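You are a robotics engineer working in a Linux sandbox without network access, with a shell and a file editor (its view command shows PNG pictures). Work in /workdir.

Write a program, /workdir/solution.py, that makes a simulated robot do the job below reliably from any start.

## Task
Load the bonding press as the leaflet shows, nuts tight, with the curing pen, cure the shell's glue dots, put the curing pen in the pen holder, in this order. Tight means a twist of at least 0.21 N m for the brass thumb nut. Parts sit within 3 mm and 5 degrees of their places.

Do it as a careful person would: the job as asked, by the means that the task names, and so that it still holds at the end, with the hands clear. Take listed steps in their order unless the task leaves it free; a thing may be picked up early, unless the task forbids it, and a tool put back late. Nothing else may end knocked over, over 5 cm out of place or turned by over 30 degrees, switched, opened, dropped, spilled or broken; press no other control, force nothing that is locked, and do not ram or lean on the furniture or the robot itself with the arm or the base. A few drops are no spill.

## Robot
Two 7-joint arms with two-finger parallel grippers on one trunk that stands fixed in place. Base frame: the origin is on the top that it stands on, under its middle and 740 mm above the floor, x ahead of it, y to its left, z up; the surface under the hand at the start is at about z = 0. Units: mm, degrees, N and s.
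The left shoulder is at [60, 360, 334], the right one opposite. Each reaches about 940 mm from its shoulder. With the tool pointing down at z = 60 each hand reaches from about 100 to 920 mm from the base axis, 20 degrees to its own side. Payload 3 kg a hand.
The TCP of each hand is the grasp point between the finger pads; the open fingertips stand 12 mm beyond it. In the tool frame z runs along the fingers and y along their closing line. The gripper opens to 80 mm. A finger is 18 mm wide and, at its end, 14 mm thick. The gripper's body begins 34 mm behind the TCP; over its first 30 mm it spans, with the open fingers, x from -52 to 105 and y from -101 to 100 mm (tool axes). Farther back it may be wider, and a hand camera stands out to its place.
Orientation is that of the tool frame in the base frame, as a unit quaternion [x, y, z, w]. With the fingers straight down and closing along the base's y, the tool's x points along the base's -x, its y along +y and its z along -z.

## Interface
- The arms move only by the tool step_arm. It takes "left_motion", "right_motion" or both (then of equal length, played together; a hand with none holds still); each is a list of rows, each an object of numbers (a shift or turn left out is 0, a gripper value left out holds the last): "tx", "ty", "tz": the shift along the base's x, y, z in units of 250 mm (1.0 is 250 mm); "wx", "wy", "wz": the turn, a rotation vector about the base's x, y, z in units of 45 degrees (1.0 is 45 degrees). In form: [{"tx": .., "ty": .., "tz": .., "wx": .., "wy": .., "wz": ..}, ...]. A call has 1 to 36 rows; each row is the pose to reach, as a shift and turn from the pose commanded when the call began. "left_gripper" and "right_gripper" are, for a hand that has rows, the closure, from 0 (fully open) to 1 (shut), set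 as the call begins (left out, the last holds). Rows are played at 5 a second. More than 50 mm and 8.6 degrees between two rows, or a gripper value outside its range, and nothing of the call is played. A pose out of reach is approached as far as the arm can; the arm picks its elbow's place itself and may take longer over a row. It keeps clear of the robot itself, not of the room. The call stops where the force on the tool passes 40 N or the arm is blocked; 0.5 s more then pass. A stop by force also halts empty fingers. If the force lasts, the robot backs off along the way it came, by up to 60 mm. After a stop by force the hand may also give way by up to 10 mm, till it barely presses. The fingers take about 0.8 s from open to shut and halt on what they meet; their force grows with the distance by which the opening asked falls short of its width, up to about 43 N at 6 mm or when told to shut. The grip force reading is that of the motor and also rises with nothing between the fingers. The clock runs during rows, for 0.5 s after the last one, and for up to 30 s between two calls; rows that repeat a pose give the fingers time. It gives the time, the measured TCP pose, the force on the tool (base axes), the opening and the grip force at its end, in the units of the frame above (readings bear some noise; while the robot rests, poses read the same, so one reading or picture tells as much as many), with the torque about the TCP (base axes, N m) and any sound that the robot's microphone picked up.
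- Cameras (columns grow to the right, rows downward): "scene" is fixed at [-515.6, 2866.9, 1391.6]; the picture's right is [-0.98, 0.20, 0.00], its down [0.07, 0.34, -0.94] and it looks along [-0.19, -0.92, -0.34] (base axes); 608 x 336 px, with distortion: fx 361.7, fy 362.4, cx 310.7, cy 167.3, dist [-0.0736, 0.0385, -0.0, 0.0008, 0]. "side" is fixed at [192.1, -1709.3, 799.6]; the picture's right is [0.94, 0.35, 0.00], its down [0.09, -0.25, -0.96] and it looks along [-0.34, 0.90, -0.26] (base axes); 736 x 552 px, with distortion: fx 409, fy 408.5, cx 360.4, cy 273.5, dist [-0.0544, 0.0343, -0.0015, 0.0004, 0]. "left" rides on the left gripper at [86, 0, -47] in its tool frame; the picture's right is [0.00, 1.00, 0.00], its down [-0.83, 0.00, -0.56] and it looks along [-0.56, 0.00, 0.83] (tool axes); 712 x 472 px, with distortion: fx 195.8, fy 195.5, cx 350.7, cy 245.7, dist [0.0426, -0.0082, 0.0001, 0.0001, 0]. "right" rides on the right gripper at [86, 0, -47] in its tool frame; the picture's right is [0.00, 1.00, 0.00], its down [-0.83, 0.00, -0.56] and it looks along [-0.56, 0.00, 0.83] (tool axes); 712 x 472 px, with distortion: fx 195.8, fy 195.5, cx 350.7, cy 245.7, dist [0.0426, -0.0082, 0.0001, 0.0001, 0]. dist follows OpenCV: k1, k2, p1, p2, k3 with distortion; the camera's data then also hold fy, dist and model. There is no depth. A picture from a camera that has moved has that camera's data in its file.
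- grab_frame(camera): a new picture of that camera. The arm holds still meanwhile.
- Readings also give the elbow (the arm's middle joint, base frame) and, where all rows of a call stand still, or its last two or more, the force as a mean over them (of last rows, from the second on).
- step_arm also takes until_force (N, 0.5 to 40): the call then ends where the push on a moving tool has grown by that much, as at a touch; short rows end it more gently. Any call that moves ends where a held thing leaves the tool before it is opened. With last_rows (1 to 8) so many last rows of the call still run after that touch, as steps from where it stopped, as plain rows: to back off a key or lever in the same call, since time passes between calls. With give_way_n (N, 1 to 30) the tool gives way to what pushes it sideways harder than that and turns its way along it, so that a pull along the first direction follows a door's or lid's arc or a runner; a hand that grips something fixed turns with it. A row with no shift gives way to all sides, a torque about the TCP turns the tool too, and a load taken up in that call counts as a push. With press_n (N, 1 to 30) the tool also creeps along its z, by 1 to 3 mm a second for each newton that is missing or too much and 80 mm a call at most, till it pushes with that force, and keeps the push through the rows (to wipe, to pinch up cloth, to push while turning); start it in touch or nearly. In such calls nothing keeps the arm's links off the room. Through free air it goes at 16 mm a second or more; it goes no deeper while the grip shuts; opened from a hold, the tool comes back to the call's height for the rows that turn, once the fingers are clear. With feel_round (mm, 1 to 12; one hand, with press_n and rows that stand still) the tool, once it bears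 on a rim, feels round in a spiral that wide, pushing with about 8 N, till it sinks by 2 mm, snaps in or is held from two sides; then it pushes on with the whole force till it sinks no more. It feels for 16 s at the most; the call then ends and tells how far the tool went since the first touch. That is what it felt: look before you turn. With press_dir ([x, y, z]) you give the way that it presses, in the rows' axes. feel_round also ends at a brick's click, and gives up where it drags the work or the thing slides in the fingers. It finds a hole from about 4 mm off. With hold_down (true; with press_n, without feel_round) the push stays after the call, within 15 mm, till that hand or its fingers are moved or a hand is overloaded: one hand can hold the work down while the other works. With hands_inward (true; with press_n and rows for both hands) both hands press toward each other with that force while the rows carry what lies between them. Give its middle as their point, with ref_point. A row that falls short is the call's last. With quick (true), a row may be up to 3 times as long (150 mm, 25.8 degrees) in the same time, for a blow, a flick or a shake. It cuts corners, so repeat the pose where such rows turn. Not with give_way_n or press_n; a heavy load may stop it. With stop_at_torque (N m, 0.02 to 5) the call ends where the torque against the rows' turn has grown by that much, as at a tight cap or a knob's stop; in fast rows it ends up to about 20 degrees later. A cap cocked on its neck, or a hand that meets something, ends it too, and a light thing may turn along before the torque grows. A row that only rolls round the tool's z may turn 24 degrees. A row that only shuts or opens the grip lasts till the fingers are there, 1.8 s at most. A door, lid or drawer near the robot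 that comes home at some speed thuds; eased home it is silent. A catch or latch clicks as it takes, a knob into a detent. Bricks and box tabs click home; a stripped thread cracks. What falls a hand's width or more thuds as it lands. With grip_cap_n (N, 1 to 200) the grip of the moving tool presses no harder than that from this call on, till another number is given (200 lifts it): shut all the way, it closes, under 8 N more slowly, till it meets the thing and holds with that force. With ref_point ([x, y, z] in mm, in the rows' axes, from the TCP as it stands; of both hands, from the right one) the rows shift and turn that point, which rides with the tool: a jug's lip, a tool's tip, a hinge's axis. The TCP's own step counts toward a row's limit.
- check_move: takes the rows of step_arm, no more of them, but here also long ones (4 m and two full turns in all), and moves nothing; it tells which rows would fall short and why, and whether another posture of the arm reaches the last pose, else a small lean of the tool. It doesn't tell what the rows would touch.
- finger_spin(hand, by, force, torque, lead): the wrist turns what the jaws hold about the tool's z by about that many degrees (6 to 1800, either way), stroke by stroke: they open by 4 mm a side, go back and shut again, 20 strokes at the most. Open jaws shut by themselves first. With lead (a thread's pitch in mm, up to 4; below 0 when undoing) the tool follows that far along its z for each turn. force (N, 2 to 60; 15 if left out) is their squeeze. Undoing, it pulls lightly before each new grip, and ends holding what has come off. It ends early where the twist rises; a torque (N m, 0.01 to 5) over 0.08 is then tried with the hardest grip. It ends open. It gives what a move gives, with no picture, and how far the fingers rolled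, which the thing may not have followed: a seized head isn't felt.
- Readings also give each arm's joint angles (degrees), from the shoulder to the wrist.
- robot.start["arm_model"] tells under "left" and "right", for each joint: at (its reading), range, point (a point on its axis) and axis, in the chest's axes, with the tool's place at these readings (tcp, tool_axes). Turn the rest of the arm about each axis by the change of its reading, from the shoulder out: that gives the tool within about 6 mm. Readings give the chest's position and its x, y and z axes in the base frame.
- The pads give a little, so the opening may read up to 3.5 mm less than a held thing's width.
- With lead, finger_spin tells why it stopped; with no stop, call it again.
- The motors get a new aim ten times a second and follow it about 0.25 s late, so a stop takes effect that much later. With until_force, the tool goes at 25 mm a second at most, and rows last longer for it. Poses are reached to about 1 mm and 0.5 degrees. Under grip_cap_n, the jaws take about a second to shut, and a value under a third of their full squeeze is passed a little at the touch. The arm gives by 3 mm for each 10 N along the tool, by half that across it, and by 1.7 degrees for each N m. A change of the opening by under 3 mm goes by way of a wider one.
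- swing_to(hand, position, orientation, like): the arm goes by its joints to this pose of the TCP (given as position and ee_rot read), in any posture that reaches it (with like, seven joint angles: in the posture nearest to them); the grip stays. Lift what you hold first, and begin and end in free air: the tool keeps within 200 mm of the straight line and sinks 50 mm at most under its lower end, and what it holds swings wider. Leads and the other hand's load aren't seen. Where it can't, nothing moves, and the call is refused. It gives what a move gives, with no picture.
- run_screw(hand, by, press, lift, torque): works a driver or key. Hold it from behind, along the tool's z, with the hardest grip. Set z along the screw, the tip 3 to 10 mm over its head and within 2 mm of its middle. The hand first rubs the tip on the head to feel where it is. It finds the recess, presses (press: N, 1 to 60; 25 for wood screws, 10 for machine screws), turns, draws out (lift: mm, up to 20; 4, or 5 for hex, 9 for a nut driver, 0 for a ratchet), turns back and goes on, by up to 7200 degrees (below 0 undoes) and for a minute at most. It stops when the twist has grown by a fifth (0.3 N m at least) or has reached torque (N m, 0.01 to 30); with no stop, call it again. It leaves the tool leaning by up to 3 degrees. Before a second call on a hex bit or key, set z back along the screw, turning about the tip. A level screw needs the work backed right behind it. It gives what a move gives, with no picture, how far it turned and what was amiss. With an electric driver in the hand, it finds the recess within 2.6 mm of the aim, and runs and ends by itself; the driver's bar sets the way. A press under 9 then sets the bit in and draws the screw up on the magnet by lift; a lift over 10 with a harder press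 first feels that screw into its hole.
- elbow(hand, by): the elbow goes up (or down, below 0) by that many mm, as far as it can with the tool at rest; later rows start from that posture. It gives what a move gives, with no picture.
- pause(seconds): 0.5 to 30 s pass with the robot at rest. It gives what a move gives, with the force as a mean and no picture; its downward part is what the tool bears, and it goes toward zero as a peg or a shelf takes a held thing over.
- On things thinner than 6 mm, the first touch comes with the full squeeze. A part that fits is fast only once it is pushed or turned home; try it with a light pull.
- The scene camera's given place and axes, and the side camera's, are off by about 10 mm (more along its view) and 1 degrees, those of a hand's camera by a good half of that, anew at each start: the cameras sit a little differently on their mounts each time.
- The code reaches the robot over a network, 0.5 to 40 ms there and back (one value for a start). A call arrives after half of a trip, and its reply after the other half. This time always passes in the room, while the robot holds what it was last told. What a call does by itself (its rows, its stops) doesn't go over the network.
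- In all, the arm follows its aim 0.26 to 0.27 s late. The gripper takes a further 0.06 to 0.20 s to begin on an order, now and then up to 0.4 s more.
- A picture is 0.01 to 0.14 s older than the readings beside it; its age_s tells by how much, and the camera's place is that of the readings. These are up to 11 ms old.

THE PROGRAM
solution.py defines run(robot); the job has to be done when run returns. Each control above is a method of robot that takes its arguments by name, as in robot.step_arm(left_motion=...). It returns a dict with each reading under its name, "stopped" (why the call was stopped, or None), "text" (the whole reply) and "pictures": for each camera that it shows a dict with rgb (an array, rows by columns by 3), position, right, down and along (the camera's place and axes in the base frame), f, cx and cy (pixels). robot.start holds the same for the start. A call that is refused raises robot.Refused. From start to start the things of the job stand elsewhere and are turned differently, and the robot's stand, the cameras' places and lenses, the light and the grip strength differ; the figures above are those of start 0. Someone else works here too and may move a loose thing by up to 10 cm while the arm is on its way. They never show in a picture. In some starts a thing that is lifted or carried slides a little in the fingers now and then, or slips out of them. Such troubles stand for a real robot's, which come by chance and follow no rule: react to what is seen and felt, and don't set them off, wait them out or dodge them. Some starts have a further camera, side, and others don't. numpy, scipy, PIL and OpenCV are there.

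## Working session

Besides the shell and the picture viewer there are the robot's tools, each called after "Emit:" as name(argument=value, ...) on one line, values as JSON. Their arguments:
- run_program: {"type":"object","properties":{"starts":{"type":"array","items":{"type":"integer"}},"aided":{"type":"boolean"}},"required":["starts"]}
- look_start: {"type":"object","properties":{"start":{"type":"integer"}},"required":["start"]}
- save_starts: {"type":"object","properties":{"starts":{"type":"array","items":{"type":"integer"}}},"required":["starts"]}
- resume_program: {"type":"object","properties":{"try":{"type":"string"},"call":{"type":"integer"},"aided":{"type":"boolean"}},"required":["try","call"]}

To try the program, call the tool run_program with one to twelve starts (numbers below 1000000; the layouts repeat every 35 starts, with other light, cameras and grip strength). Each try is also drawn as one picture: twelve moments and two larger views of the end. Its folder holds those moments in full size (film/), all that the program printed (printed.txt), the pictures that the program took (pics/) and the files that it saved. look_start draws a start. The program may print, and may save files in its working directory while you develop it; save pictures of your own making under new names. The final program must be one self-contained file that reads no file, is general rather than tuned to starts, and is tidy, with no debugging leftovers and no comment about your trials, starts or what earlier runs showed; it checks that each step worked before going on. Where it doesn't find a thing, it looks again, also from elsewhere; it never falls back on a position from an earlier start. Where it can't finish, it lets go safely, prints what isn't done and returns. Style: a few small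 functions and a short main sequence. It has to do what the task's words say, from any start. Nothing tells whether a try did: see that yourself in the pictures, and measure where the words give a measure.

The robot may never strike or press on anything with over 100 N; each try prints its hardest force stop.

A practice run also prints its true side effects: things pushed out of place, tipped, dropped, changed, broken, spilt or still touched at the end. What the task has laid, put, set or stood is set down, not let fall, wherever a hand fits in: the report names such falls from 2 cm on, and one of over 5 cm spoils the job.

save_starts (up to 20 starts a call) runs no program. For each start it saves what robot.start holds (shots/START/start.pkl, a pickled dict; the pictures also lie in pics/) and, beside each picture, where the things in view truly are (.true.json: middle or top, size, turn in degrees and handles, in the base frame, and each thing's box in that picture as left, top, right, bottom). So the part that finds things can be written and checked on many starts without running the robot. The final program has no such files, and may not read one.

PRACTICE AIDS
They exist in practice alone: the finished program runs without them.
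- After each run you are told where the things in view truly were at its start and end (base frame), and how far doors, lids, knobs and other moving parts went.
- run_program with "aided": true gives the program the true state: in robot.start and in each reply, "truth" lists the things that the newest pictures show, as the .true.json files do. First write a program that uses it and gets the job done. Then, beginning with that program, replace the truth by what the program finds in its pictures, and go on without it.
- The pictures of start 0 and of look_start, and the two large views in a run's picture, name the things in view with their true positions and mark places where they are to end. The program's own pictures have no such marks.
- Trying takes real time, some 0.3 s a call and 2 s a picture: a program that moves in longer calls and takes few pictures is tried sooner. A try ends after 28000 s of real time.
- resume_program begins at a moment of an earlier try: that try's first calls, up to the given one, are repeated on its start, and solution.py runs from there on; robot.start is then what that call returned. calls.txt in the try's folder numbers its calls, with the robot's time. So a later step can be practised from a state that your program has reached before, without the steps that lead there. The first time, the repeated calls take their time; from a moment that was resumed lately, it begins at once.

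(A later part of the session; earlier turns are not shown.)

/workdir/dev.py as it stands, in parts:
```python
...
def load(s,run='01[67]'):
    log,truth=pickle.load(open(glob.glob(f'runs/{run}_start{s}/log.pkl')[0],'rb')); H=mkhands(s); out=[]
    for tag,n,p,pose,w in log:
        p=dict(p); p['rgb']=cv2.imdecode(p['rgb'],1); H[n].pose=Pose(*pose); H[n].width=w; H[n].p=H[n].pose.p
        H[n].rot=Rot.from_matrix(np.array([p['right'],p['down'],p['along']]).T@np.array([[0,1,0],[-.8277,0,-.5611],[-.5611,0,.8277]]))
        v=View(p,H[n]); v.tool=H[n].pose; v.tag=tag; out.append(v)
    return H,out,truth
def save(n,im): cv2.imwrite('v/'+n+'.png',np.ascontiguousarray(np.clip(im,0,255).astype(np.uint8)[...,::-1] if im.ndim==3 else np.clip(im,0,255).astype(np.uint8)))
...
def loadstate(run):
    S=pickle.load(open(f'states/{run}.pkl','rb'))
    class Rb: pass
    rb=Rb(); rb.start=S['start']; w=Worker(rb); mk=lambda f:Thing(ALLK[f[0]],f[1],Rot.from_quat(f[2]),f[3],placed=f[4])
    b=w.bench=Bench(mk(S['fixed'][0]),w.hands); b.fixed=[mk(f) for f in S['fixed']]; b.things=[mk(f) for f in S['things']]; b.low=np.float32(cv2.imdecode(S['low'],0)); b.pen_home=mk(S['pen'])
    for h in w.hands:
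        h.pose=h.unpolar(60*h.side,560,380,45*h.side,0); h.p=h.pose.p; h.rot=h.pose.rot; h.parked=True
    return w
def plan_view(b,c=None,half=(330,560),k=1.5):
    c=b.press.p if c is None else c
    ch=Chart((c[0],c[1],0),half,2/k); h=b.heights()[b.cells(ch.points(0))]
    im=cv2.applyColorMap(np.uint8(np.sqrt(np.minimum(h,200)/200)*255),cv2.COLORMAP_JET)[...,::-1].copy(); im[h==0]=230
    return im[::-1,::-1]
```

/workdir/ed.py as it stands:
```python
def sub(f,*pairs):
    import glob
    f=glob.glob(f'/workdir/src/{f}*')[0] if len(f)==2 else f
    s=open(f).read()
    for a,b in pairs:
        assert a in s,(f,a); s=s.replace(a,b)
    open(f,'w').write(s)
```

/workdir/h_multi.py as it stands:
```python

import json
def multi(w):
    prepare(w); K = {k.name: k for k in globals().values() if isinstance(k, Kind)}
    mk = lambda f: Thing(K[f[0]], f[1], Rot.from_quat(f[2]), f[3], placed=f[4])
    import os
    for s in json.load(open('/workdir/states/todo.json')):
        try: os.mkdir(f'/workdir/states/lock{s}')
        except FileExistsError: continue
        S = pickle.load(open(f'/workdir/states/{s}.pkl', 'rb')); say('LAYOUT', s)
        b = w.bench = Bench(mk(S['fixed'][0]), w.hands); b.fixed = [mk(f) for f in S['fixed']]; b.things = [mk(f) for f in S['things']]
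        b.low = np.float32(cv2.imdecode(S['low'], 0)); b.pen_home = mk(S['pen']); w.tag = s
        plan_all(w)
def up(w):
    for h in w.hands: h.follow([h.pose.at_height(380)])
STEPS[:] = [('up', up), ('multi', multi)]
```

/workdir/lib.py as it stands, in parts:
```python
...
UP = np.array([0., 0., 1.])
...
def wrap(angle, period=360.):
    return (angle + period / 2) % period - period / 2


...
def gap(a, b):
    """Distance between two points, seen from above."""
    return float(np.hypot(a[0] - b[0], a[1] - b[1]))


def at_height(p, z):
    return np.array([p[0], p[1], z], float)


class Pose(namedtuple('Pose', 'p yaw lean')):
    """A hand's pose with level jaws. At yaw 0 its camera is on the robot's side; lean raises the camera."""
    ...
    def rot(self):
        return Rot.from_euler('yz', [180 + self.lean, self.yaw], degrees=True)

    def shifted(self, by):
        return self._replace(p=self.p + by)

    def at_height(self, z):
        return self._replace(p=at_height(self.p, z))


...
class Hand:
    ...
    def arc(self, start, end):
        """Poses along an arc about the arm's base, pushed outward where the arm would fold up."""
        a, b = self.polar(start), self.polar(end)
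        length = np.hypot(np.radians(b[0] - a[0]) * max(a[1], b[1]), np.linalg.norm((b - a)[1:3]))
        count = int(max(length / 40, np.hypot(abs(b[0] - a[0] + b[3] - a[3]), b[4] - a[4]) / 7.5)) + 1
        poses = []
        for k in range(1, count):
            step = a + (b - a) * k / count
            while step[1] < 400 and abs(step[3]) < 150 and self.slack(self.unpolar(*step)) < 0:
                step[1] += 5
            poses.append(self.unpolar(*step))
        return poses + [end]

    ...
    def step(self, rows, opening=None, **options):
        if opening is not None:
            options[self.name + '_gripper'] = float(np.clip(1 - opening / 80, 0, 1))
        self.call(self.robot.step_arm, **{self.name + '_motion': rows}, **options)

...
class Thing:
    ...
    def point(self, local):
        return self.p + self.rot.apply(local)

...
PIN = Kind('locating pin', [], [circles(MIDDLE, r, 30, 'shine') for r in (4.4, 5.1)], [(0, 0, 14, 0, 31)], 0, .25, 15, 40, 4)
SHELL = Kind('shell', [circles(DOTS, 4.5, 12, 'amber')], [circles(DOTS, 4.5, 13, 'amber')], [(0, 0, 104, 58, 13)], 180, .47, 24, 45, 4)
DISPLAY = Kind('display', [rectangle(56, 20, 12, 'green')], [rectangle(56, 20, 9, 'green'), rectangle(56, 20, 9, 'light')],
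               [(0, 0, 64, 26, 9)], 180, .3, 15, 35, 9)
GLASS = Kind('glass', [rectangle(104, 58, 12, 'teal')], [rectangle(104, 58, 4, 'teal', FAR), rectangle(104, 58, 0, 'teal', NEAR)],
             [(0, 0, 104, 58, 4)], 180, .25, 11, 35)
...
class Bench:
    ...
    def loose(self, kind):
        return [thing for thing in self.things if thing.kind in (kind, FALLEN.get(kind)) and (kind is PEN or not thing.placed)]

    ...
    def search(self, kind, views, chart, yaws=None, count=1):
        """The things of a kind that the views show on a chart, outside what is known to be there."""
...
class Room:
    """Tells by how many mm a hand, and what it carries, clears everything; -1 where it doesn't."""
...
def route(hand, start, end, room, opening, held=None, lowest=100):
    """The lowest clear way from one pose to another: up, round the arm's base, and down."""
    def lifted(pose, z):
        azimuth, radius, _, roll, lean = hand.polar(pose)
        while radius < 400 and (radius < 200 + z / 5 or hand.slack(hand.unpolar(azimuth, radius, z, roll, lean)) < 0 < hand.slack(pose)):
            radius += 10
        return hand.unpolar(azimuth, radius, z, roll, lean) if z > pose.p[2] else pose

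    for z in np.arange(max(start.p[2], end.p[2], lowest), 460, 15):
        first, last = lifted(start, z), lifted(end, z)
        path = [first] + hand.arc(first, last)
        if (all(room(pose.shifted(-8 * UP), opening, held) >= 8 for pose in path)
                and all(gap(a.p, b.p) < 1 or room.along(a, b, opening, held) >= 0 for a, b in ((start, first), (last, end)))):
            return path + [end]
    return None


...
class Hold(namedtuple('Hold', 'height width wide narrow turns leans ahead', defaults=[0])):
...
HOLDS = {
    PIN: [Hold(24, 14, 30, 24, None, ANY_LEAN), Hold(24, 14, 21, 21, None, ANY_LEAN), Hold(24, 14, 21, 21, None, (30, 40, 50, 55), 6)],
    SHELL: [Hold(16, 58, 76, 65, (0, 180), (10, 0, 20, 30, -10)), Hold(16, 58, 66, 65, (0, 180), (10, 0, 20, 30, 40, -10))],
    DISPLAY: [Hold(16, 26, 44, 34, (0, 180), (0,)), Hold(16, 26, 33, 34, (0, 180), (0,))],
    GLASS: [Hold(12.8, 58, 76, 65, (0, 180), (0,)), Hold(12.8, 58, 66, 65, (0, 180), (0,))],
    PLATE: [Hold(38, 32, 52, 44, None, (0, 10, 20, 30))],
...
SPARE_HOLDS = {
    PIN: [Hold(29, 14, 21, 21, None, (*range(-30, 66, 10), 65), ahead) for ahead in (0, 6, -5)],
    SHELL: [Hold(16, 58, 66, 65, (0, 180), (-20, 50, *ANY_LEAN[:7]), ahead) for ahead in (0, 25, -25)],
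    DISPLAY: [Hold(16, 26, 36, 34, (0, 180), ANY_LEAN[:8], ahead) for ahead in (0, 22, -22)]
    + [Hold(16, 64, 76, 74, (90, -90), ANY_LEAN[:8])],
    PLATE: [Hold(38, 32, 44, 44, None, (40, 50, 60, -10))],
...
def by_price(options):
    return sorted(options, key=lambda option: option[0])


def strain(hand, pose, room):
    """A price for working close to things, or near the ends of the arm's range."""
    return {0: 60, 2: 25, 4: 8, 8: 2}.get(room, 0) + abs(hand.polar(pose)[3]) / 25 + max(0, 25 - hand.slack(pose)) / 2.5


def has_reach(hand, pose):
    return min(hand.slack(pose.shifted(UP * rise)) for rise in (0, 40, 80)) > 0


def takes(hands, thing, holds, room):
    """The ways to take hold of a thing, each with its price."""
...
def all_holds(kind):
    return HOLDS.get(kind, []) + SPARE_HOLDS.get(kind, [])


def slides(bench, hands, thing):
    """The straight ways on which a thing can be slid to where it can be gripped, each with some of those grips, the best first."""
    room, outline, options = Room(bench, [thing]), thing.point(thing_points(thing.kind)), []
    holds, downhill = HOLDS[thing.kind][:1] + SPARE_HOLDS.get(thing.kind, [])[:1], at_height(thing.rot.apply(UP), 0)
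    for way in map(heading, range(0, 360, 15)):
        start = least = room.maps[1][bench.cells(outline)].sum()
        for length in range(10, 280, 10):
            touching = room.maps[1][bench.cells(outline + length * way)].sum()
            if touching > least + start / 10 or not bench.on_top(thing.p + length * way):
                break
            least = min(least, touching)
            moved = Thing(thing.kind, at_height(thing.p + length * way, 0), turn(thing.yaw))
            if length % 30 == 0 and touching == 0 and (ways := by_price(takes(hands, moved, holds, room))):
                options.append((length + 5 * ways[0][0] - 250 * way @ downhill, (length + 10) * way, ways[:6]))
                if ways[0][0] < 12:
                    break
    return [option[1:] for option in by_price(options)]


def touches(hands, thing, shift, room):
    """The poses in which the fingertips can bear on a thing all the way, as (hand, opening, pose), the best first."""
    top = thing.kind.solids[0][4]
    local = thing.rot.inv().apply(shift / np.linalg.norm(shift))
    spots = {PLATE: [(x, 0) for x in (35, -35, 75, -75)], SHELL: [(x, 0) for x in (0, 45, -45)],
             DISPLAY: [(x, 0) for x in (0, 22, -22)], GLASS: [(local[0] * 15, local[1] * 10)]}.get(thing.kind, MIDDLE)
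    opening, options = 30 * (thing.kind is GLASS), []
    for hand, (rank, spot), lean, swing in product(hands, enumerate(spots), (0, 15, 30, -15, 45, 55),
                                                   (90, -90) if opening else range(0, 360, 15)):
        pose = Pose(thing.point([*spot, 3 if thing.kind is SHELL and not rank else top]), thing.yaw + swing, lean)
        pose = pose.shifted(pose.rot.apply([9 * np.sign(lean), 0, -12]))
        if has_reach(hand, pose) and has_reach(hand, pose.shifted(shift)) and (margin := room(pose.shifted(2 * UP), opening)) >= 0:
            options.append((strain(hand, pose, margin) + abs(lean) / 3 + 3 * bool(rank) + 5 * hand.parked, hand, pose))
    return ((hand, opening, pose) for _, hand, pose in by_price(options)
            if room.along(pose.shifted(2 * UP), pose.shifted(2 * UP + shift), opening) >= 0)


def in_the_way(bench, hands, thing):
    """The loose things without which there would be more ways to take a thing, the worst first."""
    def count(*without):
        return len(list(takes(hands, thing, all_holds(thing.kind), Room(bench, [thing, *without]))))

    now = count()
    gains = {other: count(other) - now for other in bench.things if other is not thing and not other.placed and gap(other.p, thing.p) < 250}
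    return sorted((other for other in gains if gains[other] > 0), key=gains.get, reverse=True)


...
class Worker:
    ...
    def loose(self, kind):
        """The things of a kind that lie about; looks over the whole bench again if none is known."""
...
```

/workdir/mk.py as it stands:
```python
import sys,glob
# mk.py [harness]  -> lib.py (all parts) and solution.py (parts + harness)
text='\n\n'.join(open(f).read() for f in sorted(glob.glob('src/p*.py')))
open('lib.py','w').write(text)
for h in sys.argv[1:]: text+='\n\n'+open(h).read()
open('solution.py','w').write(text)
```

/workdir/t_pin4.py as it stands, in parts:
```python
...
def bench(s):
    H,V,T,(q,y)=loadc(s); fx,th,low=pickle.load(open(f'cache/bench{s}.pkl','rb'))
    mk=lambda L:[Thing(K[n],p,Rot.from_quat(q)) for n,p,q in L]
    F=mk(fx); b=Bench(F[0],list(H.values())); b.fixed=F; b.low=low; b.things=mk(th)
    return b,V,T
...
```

```bash
cd /workdir && for f in runs/035*/state.pkl; do s=${f#*start}; cp $f states/${s%/*}.pkl; done; cat > todo <<'E'
#!/bin/bash
rm -rf /workdir/states/lock*; python -c "import json,sys; json.dump(list(map(int,sys.argv[1:])),open('/workdir/states/todo.json','w'))" "$@"; python mk.py h_log.py h_dry.py h_multi.py
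E
chmod +x todo; ./todo 4 32 19 21 24 25 18 16 22 23 26 15 20 33 0 1 2 3 5 6 7 8 9 10 11 13
```

```text
(no output)
```

Emit:
run_program(starts=[32,33], aided=true)

```text
start 32: the program ran to its end; ended at 386 s after 644 calls; force stops 0; side effects: none; picture: runs/036_start32/film.png
truly, at the start (base frame, mm): locating pin middle [376.0, 51.0, 16.0], turned -106.0 degrees; locating pin middle [484.0, 122.0, 16.0], turned 7.0 degrees; locating pin middle [211.0, -161.0, 16.0], turned 114.0 degrees; grey cover shell middle [93.0, 132.0, 7.0], turned -142.0 degrees; green display middle [430.0, -240.0, 5.0], turned -27.0 degrees; cover glass middle [524.0, 35.0, 2.0], turned -95.0 degrees; black pressure plate middle [249.0, -527.0, 23.0], turned 64.0 degrees; brass thumb nut middle [403.0, -480.0, 7.0], turned -24.0 degrees; brass thumb nut middle [412.0, -337.0, 7.0], turned -20.0 degrees; curing pen middle [390.0, -620.0, 67.0], turned -90.0 degrees; pen holder top [390.0, -620.0, 6.0], turned -90.0 degrees; leaflet middle [621.0, -279.0, 133.0], turned -85.0 degrees
truly, at the end (base frame, mm): locating pin middle [376.0, 51.0, 16.0], turned -106.0 degrees; locating pin middle [484.0, 122.0, 16.0], turned 7.0 degrees; grey cover shell middle [93.0, 132.0, 7.0], turned -142.0 degrees; green display middle [430.0, -240.0, 5.0], turned -27.0 degrees; cover glass middle [524.0, 35.0, 2.0], turned -95.0 degrees; black pressure plate middle [249.0, -527.0, 23.0], turned 64.0 degrees; brass thumb nut middle [403.0, -480.0, 7.0], turned -24.0 degrees; brass thumb nut middle [412.0, -337.0, 7.0], turned -20.0 degrees; curing pen middle [390.0, -620.0, 67.0], turned -90.0 degrees; pen holder top [390.0, -620.0, 6.0], turned -90.0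 degrees
4 out:shell no:display FAIL <display [  8.6 240.1   0. ] y61.5 s0.70 m0.00> slide:glass100 FAIL pen aim FAIL pen aim FAIL pen aim 33 34s
19 out:pin no:pin no:pin no:pin no:pin out:plate tight:pin slide:shell100 no:display FAIL <display [ 36.3 197.2   0. ] y170.5 s0.60 m0.00> slide:glass70 out:glass out:nut out:nut 126 116s
16 out:display slide:glass70 out:nut 46 19s
23 out:display slide:glass40 out:plate out:nut 41 22s
26 out:nut 36 22s
33 out:display slide:glass100 out:glass 39 15s
0 out:display slide:glass70 tight:nut 37 16s
2 slide:glass70 53 15s
5 out:nut 60 15s
7 tight:shell out:display slide:glass70 37 13s
8 out:pin slide:shell130 out:display slide:glass70 89 32s
13 out:pin 41 26s

start 33: the program ran to its end; ended at 362 s after 831 calls; force stops 0; side effects: none; picture: runs/036_start33/film.png
truly, at the start (base frame, mm): locating pin middle [344.0, 437.0, 16.0], turned 80.0 degrees; locating pin middle [306.0, 577.0, 16.0], turned 34.0 degrees; locating pin middle [440.0, 444.0, 16.0], turned 123.0 degrees; grey cover shell middle [410.0, 343.0, 7.0], turned -136.0 degrees; green display middle [462.0, 626.0, 5.0], turned 179.0 degrees; cover glass middle [455.0, 530.0, 16.0], turned -90.0 degrees; black pressure plate middle [228.0, 9.0, 23.0], turned 172.0 degrees; brass thumb nut middle [388.0, -6.0, 7.0], turned 17.0 degrees; brass thumb nut middle [402.0, 165.0, 7.0], turned 30.0 degrees; curing pen middle [390.0, -120.0, 67.0], turned -90.0 degrees; pen holder top [390.0, -120.0, 6.0], turned -90.0 degrees; leaflet middle [631.0, 310.0, 133.0], turned -80.0 degrees
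truly, at the end (base frame, mm): locating pin middle [344.0, 437.0, 16.0], turned 80.0 degrees; locating pin middle [306.0, 577.0, 16.0], turned 34.0 degrees; locating pin middle [440.0, 444.0, 16.0], turned 123.0 degrees; grey cover shell middle [410.0, 343.0, 7.0], turned -136.0 degrees; green display middle [462.0, 626.0, 5.0], turned 179.0 degrees; cover glass middle [455.0, 530.0, 16.0], turned -90.0 degrees; black pressure plate middle [228.0, 9.0, 23.0], turned 172.0 degrees; brass thumb nut middle [388.0, -6.0, 7.0], turned 17.0 degrees; brass thumb nut middle [402.0, 165.0, 7.0], turned 30.0 degrees; curing pen middle [390.0, -120.0, 67.0], turned -90.0 degrees; pen holder top [390.0, -120.0, 6.0], turned -90.0 degrees; green valve middle [385.0, -820.0, 24.0], turned -90.0 degrees; blue valve middle [385.0, -875.0, 24.0], turned -90.0 degrees; yellow valve middle [385.0, -930.0, 24.0], turned -90.0 degrees; throttle plate middle [290.0, -820.0, 6.0], turned -90.0 degrees; throttle plate middle [290.0, -875.0, 6.0], turned -90.0 degrees
32 tight:pin slide:shell40 out:shell out:display slide:glass40 out:plate out:nut out:nut 95 35s
21 out:shell no:display FAIL <display [168.4 240.8   0. ] y156.7 s0.57 m0.00> slide:glass70 out:glass out:nut FAIL pen aim 46 28s
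24 out:nut 35 13s
25 slide:shell130 out:display out:glass 75 21s
18 slide:display100 slide:glass70 71 20s
22 out:display out:display out:display out:display out:display out:display out:display out:display FAIL <display [ 440.  -234.8    0. ] y45.0> slide:glass70 out:plate out:nut out:nut 60 42s
15 slide:glass70 35 18s
20 tight:pin out:display out:nut 37 22s
1 33 14s
3 slide:shell70 out:display 60 20s
6 out:display slide:glass100 out:nut 71 17s
9 slide:glass70 35 14s
10 out:shell slide:glass40 37 16s
11 slide:glass100 slide:plate40 out:plate 135 35s
```

```bash
cd /workdir && cat > t_c.py <<'E'
from dev import *
import re
def show(f,sel,n=8):
    C=pickle.load(open(glob.glob(f)[0],'rb')); k=0
    for name,j,P,x in C:
        if sel(Pose(*P[-1])) and k<n:
            m=re.search(r'\(row (\d+): (.*?);(.*)',x); q=Pose(*P[int(m[1])-1]) if m else None; e=Pose(*P[-1]); k+=1
            print('  ',name[0],e.p.round(),round(wrap(e.yaw)),round(e.lean),*( (f'{m[1]}/{len(P)}',q.p.round(),round(wrap(q.yaw)),round(q.lean),m[2][:45],m[3][28:75]) if m else ['ok']))
if __name__=='__main__':
    for f in 'runs/036*/checks4.pkl','runs/036*/checks21.pkl','runs/035_start12/checks.pkl':
        print(f); show(f,lambda q:210<q.p[2]<230)
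    print(22); show('runs/036*/checks22.pkl',lambda q:80<q.p[2]<86 and gap(q.p,(275,-150))<4)
E
python t_c.py; grep -A400 "LAYOUT 22" runs/036_start33/log.txt | grep -A1 "choose <display" | cut -c1-150 | head -12
python -u - <<'E'
from dev import *
for s,k in (12,SHELL),(21,DISPLAY),(19,DISPLAY),(4,DISPLAY):
    w=loadstate(s); b=w.bench; b.things=[t for t in b.things if t.kind is not PIN and (k is SHELL or t.kind is not SHELL)]; t=b.loose(k)[0]; room=Room(b,[t])
    S=slides(b,w.hands,t); print(s,t.p,t.yaw,'takes',len(list(takes(w.hands,t,all_holds(k),room))),'slides',[(sh[:2].round().tolist(),len(list(islice(touches(w.hands,t,sh,room),30)))) for sh,_ in S[:12]])
w=loadstate(12); save('a',np.hstack([plan_view(w.bench,(270,250),(300,400),1.5),plan_view(loadstate(21).bench,(270,250),(300,300),1.5)]))
E
```

```text
runs/036*/checks4.pkl
   r [156.  95. 220.] 120 30 ok
runs/036*/checks21.pkl
   r [206. 145. 220.] 120 20 ok
   r [206.  55. 220.] 0 20 ok
   r [244.  55. 220.] 0 20 ok
runs/035_start12/checks.pkl
   r [206. 195. 220.] 120 10 ok
   r [206. 105. 220.] 0 10 ok
   r [244. 105. 220.] 0 10 ok
22
   l [ 275. -150.   80.] -90 10 ok
   18 choose <display [ 89.2 -53.9   0. ] y125.8 s0.56 m0.00> [<display [ 275.2 -149.6   67. ] y90.0>] [ ]
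   18 bring_out <display [ 89.2 -53.9   0. ] y125.8 s0.56 m0.00>
   18  choose <display [ 89.2 -53.9   0. ] y125.8 s0.56 m0.00> [<display [ 450.  -164.8    0. ] y90.0>] [     ]
   18   -> [l w36 (89.2,-53.9,16.0 y126 l-20)->(450.0,-164.8,16.0 y-90 l-20)] 
--
   18 choose <display [ 450.  -164.8    0. ] y90.0> [<display [ 275.2 -149.6   67. ] y90.0>] [ ]
   18 bring_out <display [ 450.  -164.8    0. ] y90.0>
   18  choose <display [ 450.  -164.8    0. ] y90.0> [<display [ 450.  -164.8    0. ] y90.0>] [     ]
   18   -> [r w44 (450.0,-164.8,16.0 y90 l0)->(440.0,-234.8,16.0 y45 l-0)] 
--
   18 choose <display [ 440.  -234.8    0. ] y45.0> [<display [ 275.2 -149.6   67. ] y90.0>] [ ]
   18 bring_out <display [ 440.  -234.8    0. ] y45.0>
12 [335.54 266.63   0.  ] 116.41656443084871 takes 0 slides []
21 [168.4  240.84   0.  ] 156.73782942991843 takes 0 slides [([0.0, 40.0], 0), ([-10.0, 39.0], 0), ([10.0, 39.0], 1), ([-20.0, 35.0], 0), ([190.0, 0.0], 0), ([-213.0, -57.0], 0), ([-28.0, 28.0], 0)]
19 [ 36.33 197.24   0.  ] 170.45943143306147 takes 4 slides [([-20.0, -35.0], 24), ([-10.0, -39.0], 16), ([-0.0, -40.0], 20), ([10.0, -39.0], 26), ([20.0, -35.0], 30), ([49.0, -49.0], 30), ([61.0, -35.0], 30), ([-61.0, -35.0], 15), ([-28.0, -28.0], 26), ([28.0, -28.0], 30), ([97.0, -26.0], 30), ([68.0, -18.0], 30)]
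4 [  8.55 240.11   0.  ] 61.475658859836905 takes 1 slides [([-0.0, -70.0], 0), ([-18.0, -68.0], 0), ([-35.0, -61.0], 3), ([-71.0, -71.0], 1), ([-87.0, -50.0], 4), ([-0.0, -40.0], 8), ([-97.0, -26.0], 8), ([-49.0, -49.0], 4), ([-61.0, -35.0], 7), ([20.0, -35.0], 8), ([10.0, -39.0], 8), ([-10.0, -39.0], 7)]
```

View /workdir/v/a.png

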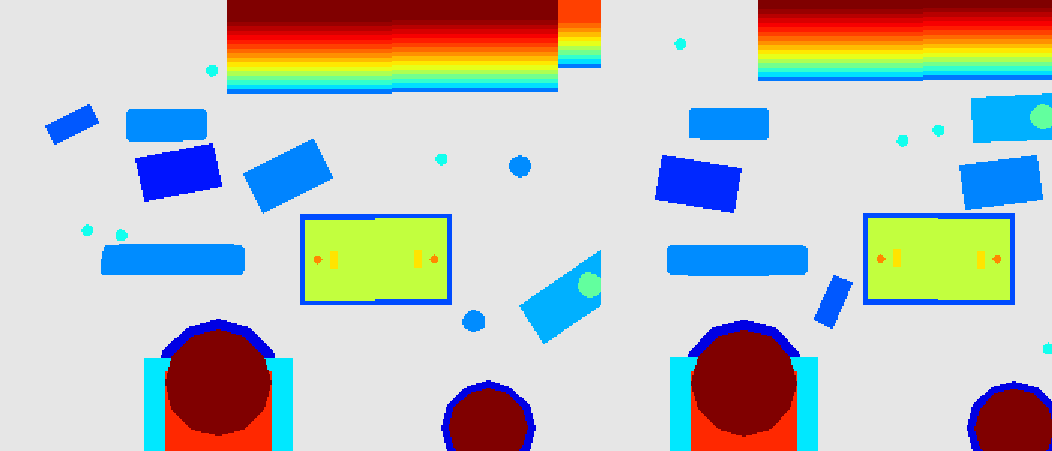

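```bash
cd /workdir && python -u - <<'E'
from ed import sub
sub('p1',('''        """Poses along an arc about the arm's base, pushed outward where the arm would fold up."""''',
'''        """Poses on a way that is straight far from the arm's base and goes round it near by, so that the arm doesn't fold up."""'''),
("""            step = a + (b - a) * k / count
""","""            step = a + (b - a) * k / count
            half, off = np.radians([min(abs(b[0] - a[0]) / 2, 80), min(abs(step[0] - (a[0] + b[0]) / 2), 80)])
            step[1] = max(step[1] * np.cos(half) / np.cos(off), min(step[1], 400))
"""))
sub('p4',("""    holds, downhill = HOLDS[thing.kind][:1] + SPARE_HOLDS.get(thing.kind, [])[:1], at_height(thing.rot.apply(UP), 0)
""","""    holds, downhill = HOLDS[thing.kind][:1] + SPARE_HOLDS.get(thing.kind, []), at_height(thing.rot.apply(UP), 0)
"""),
("""    opening, options = 30 * (thing.kind is GLASS), []
    for hand, (rank, spot), lean, swing in product(hands, enumerate(spots), (0, 15, 30, -15, 45, 55),
                                                   (90, -90) if opening else range(0, 360, 15)):
        pose = Pose(thing.point([*spot, 3 if thing.kind is SHELL and not rank else top]), thing.yaw + swing, lean)
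        pose = pose.shifted(pose.rot.apply([9 * np.sign(lean), 0, -12]))
        if has_reach(hand, pose) and has_reach(hand, pose.shifted(shift)) and (margin := room(pose.shifted(2 * UP), opening)) >= 0:
            options.append((strain(hand, pose, margin) + abs(lean) / 3 + 3 * bool(rank) + 5 * hand.parked, hand, pose))
    return ((hand, opening, pose) for _, hand, pose in by_price(options)
""","""    fingers = [(30, 0)] if thing.kind is GLASS else [(0, 0), (80, 47), (80, -47)]  # both fingertips bear, or only one
    options = []
    for (opening, aside), (rank, spot), lean, swing in product(fingers, enumerate(spots), (0, 15, 30, -20, 45, 55),
                                                               (90, -90) if thing.kind is GLASS else range(0, 360, 15)):
        pose = Pose(thing.point([*spot, 3 if thing.kind is SHELL and not rank and not aside else top]), thing.yaw + swing, lean)
        pose = pose.shifted(pose.rot.apply([9 * np.sign(lean), aside, -12]))
        if (margin := room(pose.shifted(2 * UP), opening)) >= 0:
            options += [(strain(hand, pose, margin) + abs(lean) / 3 + 3 * bool(rank) + abs(aside) / 2 + 5 * hand.parked, hand, opening, pose)
                        for hand in hands if has_reach(hand, pose) and has_reach(hand, pose.shifted(shift))]
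    return ((hand, opening, pose) for _, hand, opening, pose in by_price(options)
"""),
('''    """The loose things without which there would be more ways to take a thing, the worst first."""''','''    """The loose things round a thing, first those that keep the hands from it."""'''),
("""    now = count()
    gains = {other: count(other) - now for other in bench.things if other is not thing and not other.placed and gap(other.p, thing.p) < 250}
    return sorted((other for other in gains if gains[other] > 0), key=gains.get, reverse=True)
""","""    others = [other for other in bench.things if other is not thing and not other.placed and gap(other.p, thing.p) < 220]
    return sorted(others, key=lambda other: (-count(other), gap(other.p, thing.p)))
"""))
E
python -u - <<'E'
from t_c import *
for f,p in ('runs/036*/checks19.pkl',(36,197)),('runs/036*/checks4.pkl',(8,240)):
    print(f); show(f,lambda q:q.p[2]<40 and gap(q.p,p)<200 and q.p[0]<150 and abs(q.p[2]-24)>.1,14)
E
./todo 4 19 21 12 22
```

```text
runs/036*/checks19.pkl
   r [ 36. 197.  16.] 80 0 33/36 [ 75. 198. 380.] 77 0 the arm would meet the other arm grees; another posture of the arm reaches the l
   r [ 36. 197.  16.] 80 -10 35/36 [ 34. 185. 115.] 80 -10 the arm would meet the other arm egrees; another posture of the arm reaches the 
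   r [ 21. 171.  16.] 170 0 33/36 [ 59. 173. 380.] 164 0 the arm would meet the other arm rees; no clear posture reaches the last pose fr
   r [ 21. 171.  16.] 170 10 33/36 [ 47. 176. 380.] 165 10 the arm would meet the other arm grees; no clear posture reaches the last pose f
   r [ 21. 171.  16.] 170 0 33/36 [ 59. 173. 380.] 164 0 the arm would meet the other arm rees; no clear posture reaches the last pose fr
   r [ 21. 171.  16.] 170 -10 34/36 [ 33. 169. 380.] 170 -10 the arm would meet the other arm grees; no clear posture reaches the last pose f
   r [ 29. 168.  16.] 170 0 34/36 [ 29. 168. 380.] 170 0 the arm would meet the other arm grees; no clear posture reaches the last pose f
   r [ 29. 168.  16.] 170 10 33/36 [ 54. 173. 380.] 164 10 the arm would meet the other arm grees; no clear posture reaches the last pose f
   r [ 29. 168.  16.] 170 0 34/36 [ 29. 168. 380.] 170 0 the arm would meet the other arm grees; no clear posture reaches the last pose f
   r [ 29. 168.  16.] -10 0 34/36 [ 29. 168. 380.] -10 0 the arm would meet the other arm grees; no clear posture reaches the last pose f
   r [ 29. 168.  16.] 170 -10 34/36 [ 41. 166. 380.] 170 -10 the arm would meet the other arm grees; no clear posture reaches the last pose f
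   r [ 36. 167.  16.] 170 0 34/36 [ 36. 167. 380.] 170 0 the arm would meet the other arm grees; no clear posture reaches the last pose f
   r [ 36. 167.  16.] 170 10 33/36 [ 62. 171. 380.] 164 10 the arm would meet the other arm rees; no clear posture reaches the last pose fr
   r [ 36. 167.  16.] 170 0 34/36 [ 36. 167. 380.] 170 0 the arm would meet the other arm grees; no clear posture reaches the last pose f
runs/036*/checks4.pkl
```

Emit:
run_program(starts=[32,33], aided=true)

```text
start 32: the program ran to its end; ended at 104 s after 277 calls; force stops 0; side effects: none; picture: runs/037_start32/film.png
truly, at the start (base frame, mm): locating pin middle [376.0, 51.0, 16.0], turned -106.0 degrees; locating pin middle [484.0, 122.0, 16.0], turned 7.0 degrees; locating pin middle [211.0, -161.0, 16.0], turned 114.0 degrees; grey cover shell middle [93.0, 132.0, 7.0], turned -142.0 degrees; green display middle [430.0, -240.0, 5.0], turned -27.0 degrees; cover glass middle [524.0, 35.0, 2.0], turned -95.0 degrees; black pressure plate middle [249.0, -527.0, 23.0], turned 64.0 degrees; brass thumb nut middle [403.0, -480.0, 7.0], turned -24.0 degrees; brass thumb nut middle [412.0, -337.0, 7.0], turned -20.0 degrees; curing pen middle [390.0, -620.0, 67.0], turned -90.0 degrees; pen holder top [390.0, -620.0, 6.0], turned -90.0 degrees; leaflet middle [621.0, -279.0, 133.0], turned -85.0 degrees
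truly, at the end (base frame, mm): locating pin middle [376.0, 51.0, 16.0], turned -106.0 degrees; locating pin middle [484.0, 122.0, 16.0], turned 7.0 degrees; grey cover shell middle [93.0, 132.0, 7.0], turned -142.0 degrees; green display middle [430.0, -240.0, 5.0], turned -27.0 degrees; cover glass middle [524.0, 35.0, 2.0], turned -95.0 degrees; black pressure plate middle [249.0, -527.0, 23.0], turned 64.0 degrees; brass thumb nut middle [403.0, -480.0, 7.0], turned -24.0 degrees; brass thumb nut middle [412.0, -337.0, 7.0], turned -20.0 degrees; curing pen middle [390.0, -620.0, 67.0], turned -90.0 degrees; pen holder top [390.0, -620.0, 6.0], turned -90.0 degrees
19 out:pin tight:pin slide:shell100 slide:display70 out:display slide:glass70 out:glass out:plate out:nut 143 49s
22 out:display slide:glass70 out:plate out:nut out:nut 128 29s

start 33: the program ran to its end; ended at 94 s after 201 calls; force stops 0; side effects: none; picture: runs/037_start33/film.png
truly, at the start (base frame, mm): locating pin middle [344.0, 437.0, 16.0], turned 80.0 degrees; locating pin middle [306.0, 577.0, 16.0], turned 34.0 degrees; locating pin middle [440.0, 444.0, 16.0], turned 123.0 degrees; grey cover shell middle [410.0, 343.0, 7.0], turned -136.0 degrees; green display middle [462.0, 626.0, 5.0], turned 179.0 degrees; cover glass middle [455.0, 530.0, 16.0], turned -90.0 degrees; black pressure plate middle [228.0, 9.0, 23.0], turned 172.0 degrees; brass thumb nut middle [388.0, -6.0, 7.0], turned 17.0 degrees; brass thumb nut middle [402.0, 165.0, 7.0], turned 30.0 degrees; curing pen middle [390.0, -120.0, 67.0], turned -90.0 degrees; pen holder top [390.0, -120.0, 6.0], turned -90.0 degrees; leaflet middle [631.0, 310.0, 133.0], turned -80.0 degrees
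truly, at the end (base frame, mm): locating pin middle [344.0, 437.0, 16.0], turned 80.0 degrees; locating pin middle [306.0, 577.0, 16.0], turned 34.0 degrees; locating pin middle [440.0, 444.0, 16.0], turned 123.0 degrees; grey cover shell middle [410.0, 343.0, 7.0], turned -136.0 degrees; green display middle [462.0, 626.0, 5.0], turned 179.0 degrees; cover glass middle [455.0, 530.0, 16.0], turned -90.0 degrees; black pressure plate middle [228.0, 9.0, 23.0], turned 172.0 degrees; brass thumb nut middle [388.0, -6.0, 7.0], turned 17.0 degrees; brass thumb nut middle [402.0, 165.0, 7.0], turned 30.0 degrees; curing pen middle [390.0, -120.0, 67.0], turned -90.0 degrees; pen holder top [390.0, -120.0, 6.0], turned -90.0 degrees; green valve middle [385.0, -820.0, 24.0], turned -90.0 degrees; blue valve middle [385.0, -875.0, 24.0], turned -90.0 degrees; yellow valve middle [385.0, -930.0, 24.0], turned -90.0 degrees; throttle plate middle [290.0, -820.0, 6.0], turned -90.0 degrees; throttle plate middle [290.0, -875.0, 6.0], turned -90.0 degrees
4 no:display FAIL <display [  8.6 240.1   0. ] y61.5 s0.70 m0.00> 65 26s
21 out:shell no:display FAIL <display [168.4 240.8   0. ] y156.7 s0.57 m0.00> slide:glass70 out:glass out:nut 89 25s
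12 slide:shell40 out:display slide:glass70 41 19s
```

```bash
cd /workdir && python -u - <<'E'
from ed import sub
sub('p4',("np.arange(max(start.p[2], end.p[2], lowest), 460, 15)","np.arange(max(min(start.p[2], end.p[2]), lowest), 460, 15)"))
from t_c import *
for f,p in ('runs/037*/checks21.pkl',(168,241)),('runs/037*/checks4.pkl',(8,240)):
    print(f); show(f,lambda q:q.p[2]<40 and gap(q.p,p)<150 and q.p[0]<250 and abs(q.p[2]-24)>.1,16)
E
grep -A200 "LAYOUT 21" runs/037_start33/log.txt | grep -c "slide <display";  grep -A200 "LAYOUT 4" runs/037_start33/log.txt | grep  "slide <display" | head -5
```

```text
runs/037*/checks21.pkl
   r [168. 271.  16.] 157 0 36/36 [168. 271.  16.] 157 0 the arm would meet the robot's body grees; no clear posture reaches the last pose f
   r [168. 271.  16.] 157 0 36/36 [168. 271.  16.] 157 0 the arm would meet the robot's body grees; no clear posture reaches the last pose f
   r [148. 280.  16.] 157 -20 36/36 [148. 280.  16.] 157 -20 the arm would meet the robot's body grees; no clear posture reaches the last pose f
   r [168. 271.  16.] 157 -10 36/36 [168. 271.  16.] 157 -10 the arm would meet the robot's body grees; no clear posture reaches the last pose f
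   r [148. 280.  16.] 157 -10 36/36 [148. 280.  16.] 157 -10 the arm would meet the robot's body grees; no clear posture reaches the last pose f
   r [161. 270.  16.] 157 0 35/36 [161. 270. 116.] 157 0 the arm would meet the other arm egrees; no clear posture reaches the last pose 
   r [161. 270.  16.] 157 0 35/36 [161. 270. 116.] 157 0 the arm would meet the other arm egrees; no clear posture reaches the last pose 
   r [161. 270.  16.] 157 -10 36/36 [161. 270.  16.] 157 -10 the arm would meet the robot's body grees; no clear posture reaches the last pose f
   r [140. 279.  16.] 157 -20 36/36 [140. 279.  16.] 157 -20 the arm would meet the robot's body grees; no clear posture reaches the last pose f
   r [176. 270.  16.] 157 0 36/36 [176. 270.  16.] 157 0 the arm would meet the robot's body grees; no clear posture reaches the last pose f
   r [176. 270.  16.] 157 0 36/36 [176. 270.  16.] 157 0 the arm would meet the robot's body grees; no clear posture reaches the last pose f
   r [156. 279.  16.] 157 -10 36/36 [156. 279.  16.] 157 -10 the arm would meet the robot's body grees; no clear posture reaches the last pose f
   r [156. 279.  16.] 157 0 34/36 [156. 279. 410.] 157 0 the arm would meet the other arm rees; no clear posture reaches the last pose fr
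   r [169. 271.  16.] 157 0 36/36 [169. 271.  16.] 157 0 the arm would meet the robot's body grees; no clear posture reaches the last pose f
   r [169. 271.  16.] 157 -10 36/36 [169. 271.  16.] 157 -10 the arm would meet the robot's body grees; no clear posture reaches the last pose f
   r [163. 276.  16.] 157 0 35/36 [163. 276. 116.] 157 0 the arm would meet the other arm egrees; no clear posture reaches the last pose 
runs/037*/checks4.pkl
   r [  9. 180.  16.] 61 0 34/36 [  9. 180. 380.] 61 0 the arm would meet the robot's body egrees; another posture of the arm reaches the 
   r [  9. 180.  16.] 61 0 34/36 [  9. 180. 380.] 61 0 the arm would meet the robot's body egrees; another posture of the arm reaches the 
   r [ -2. 161.  16.] -119 0 34/36 [ -2. 161. 380.] -119 0 the arm would meet the robot's body grees; no clear posture reaches the last pose f
   r [ -2. 161.  16.] 61 10 35/36 [  4. 171. 115.] 61 10 the arm would meet the other arm egrees; another posture of the arm reaches the 
   r [-17. 163.  16.] 61 10 35/36 [-12. 174. 115.] 61 10 the arm would meet the other arm egrees; another posture of the arm reaches the 
   r [ -2. 191.  16.] 61 0 33/36 [ 43.  56. 380.] 58 0 the arm would meet the robot's body rees; another posture of the arm reaches the la
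   r [  6. 192.  16.] 61 0 34/36 [  6. 192. 380.] 61 0 the arm would meet the robot's body egrees; another posture of the arm reaches the 
   r [-10. 192.  16.] 61 0 33/36 [ 37.  52. 380.] 58 0 the arm would meet the robot's body grees; another posture of the arm reaches the l
   r [ 14. 163.  16.] -119 0 35/36 [ 14. 163. 116.] -119 0 the arm would meet the other arm egrees; no clear posture reaches the last pose 
   r [ 14. 163.  16.] 61 0 34/36 [ 14. 163. 380.] 61 0 the arm would meet the robot's body egrees; another posture of the arm reaches the 
   r [ 24. 182.  16.] 61 0 35/36 [ 24. 182. 116.] 61 0 the arm would meet the other arm egrees; another posture of the arm reaches the 
   r [ 14. 163.  16.] 61 10 35/36 [ 19. 174. 115.] 61 10 the arm would meet the other arm egrees; another posture of the arm reaches the 
   r [ 14. 163.  16.] -119 -10 34/36 [ 14. 163. 380.] -119 -10 the arm would meet the other arm grees; no clear posture reaches the last pose f
   r [ 13. 195.  16.] 61 0 34/36 [ 13. 195. 380.] 61 0 the arm would meet the robot's body egrees; another posture of the arm reaches the 
   r [ 19. 200.  16.] 61 0 35/36 [ 19. 200. 116.] 61 0 the arm would meet the other arm egrees; another posture of the arm reaches the 
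   r [ 21. 134.  16.] -119 0 35/36 [ 21. 134. 116.] -119 0 the arm would meet the robot's body egrees; no clear posture reaches the last pose 
4
   16  slide <display [168.4 240.8   0. ] y156.7 s0.57 m0.00> [190.   0.   0.]
   16  slide <display [168.4 240.8   0. ] y156.7 s0.57 m0.00> [160.   0.   0.]
   16  slide <display [168.4 240.8   0. ] y156.7 s0.57 m0.00> [130.   0.   0.]
   16  slide <display [168.4 240.8   0. ] y156.7 s0.57 m0.00> [100.   0.   0.]
```

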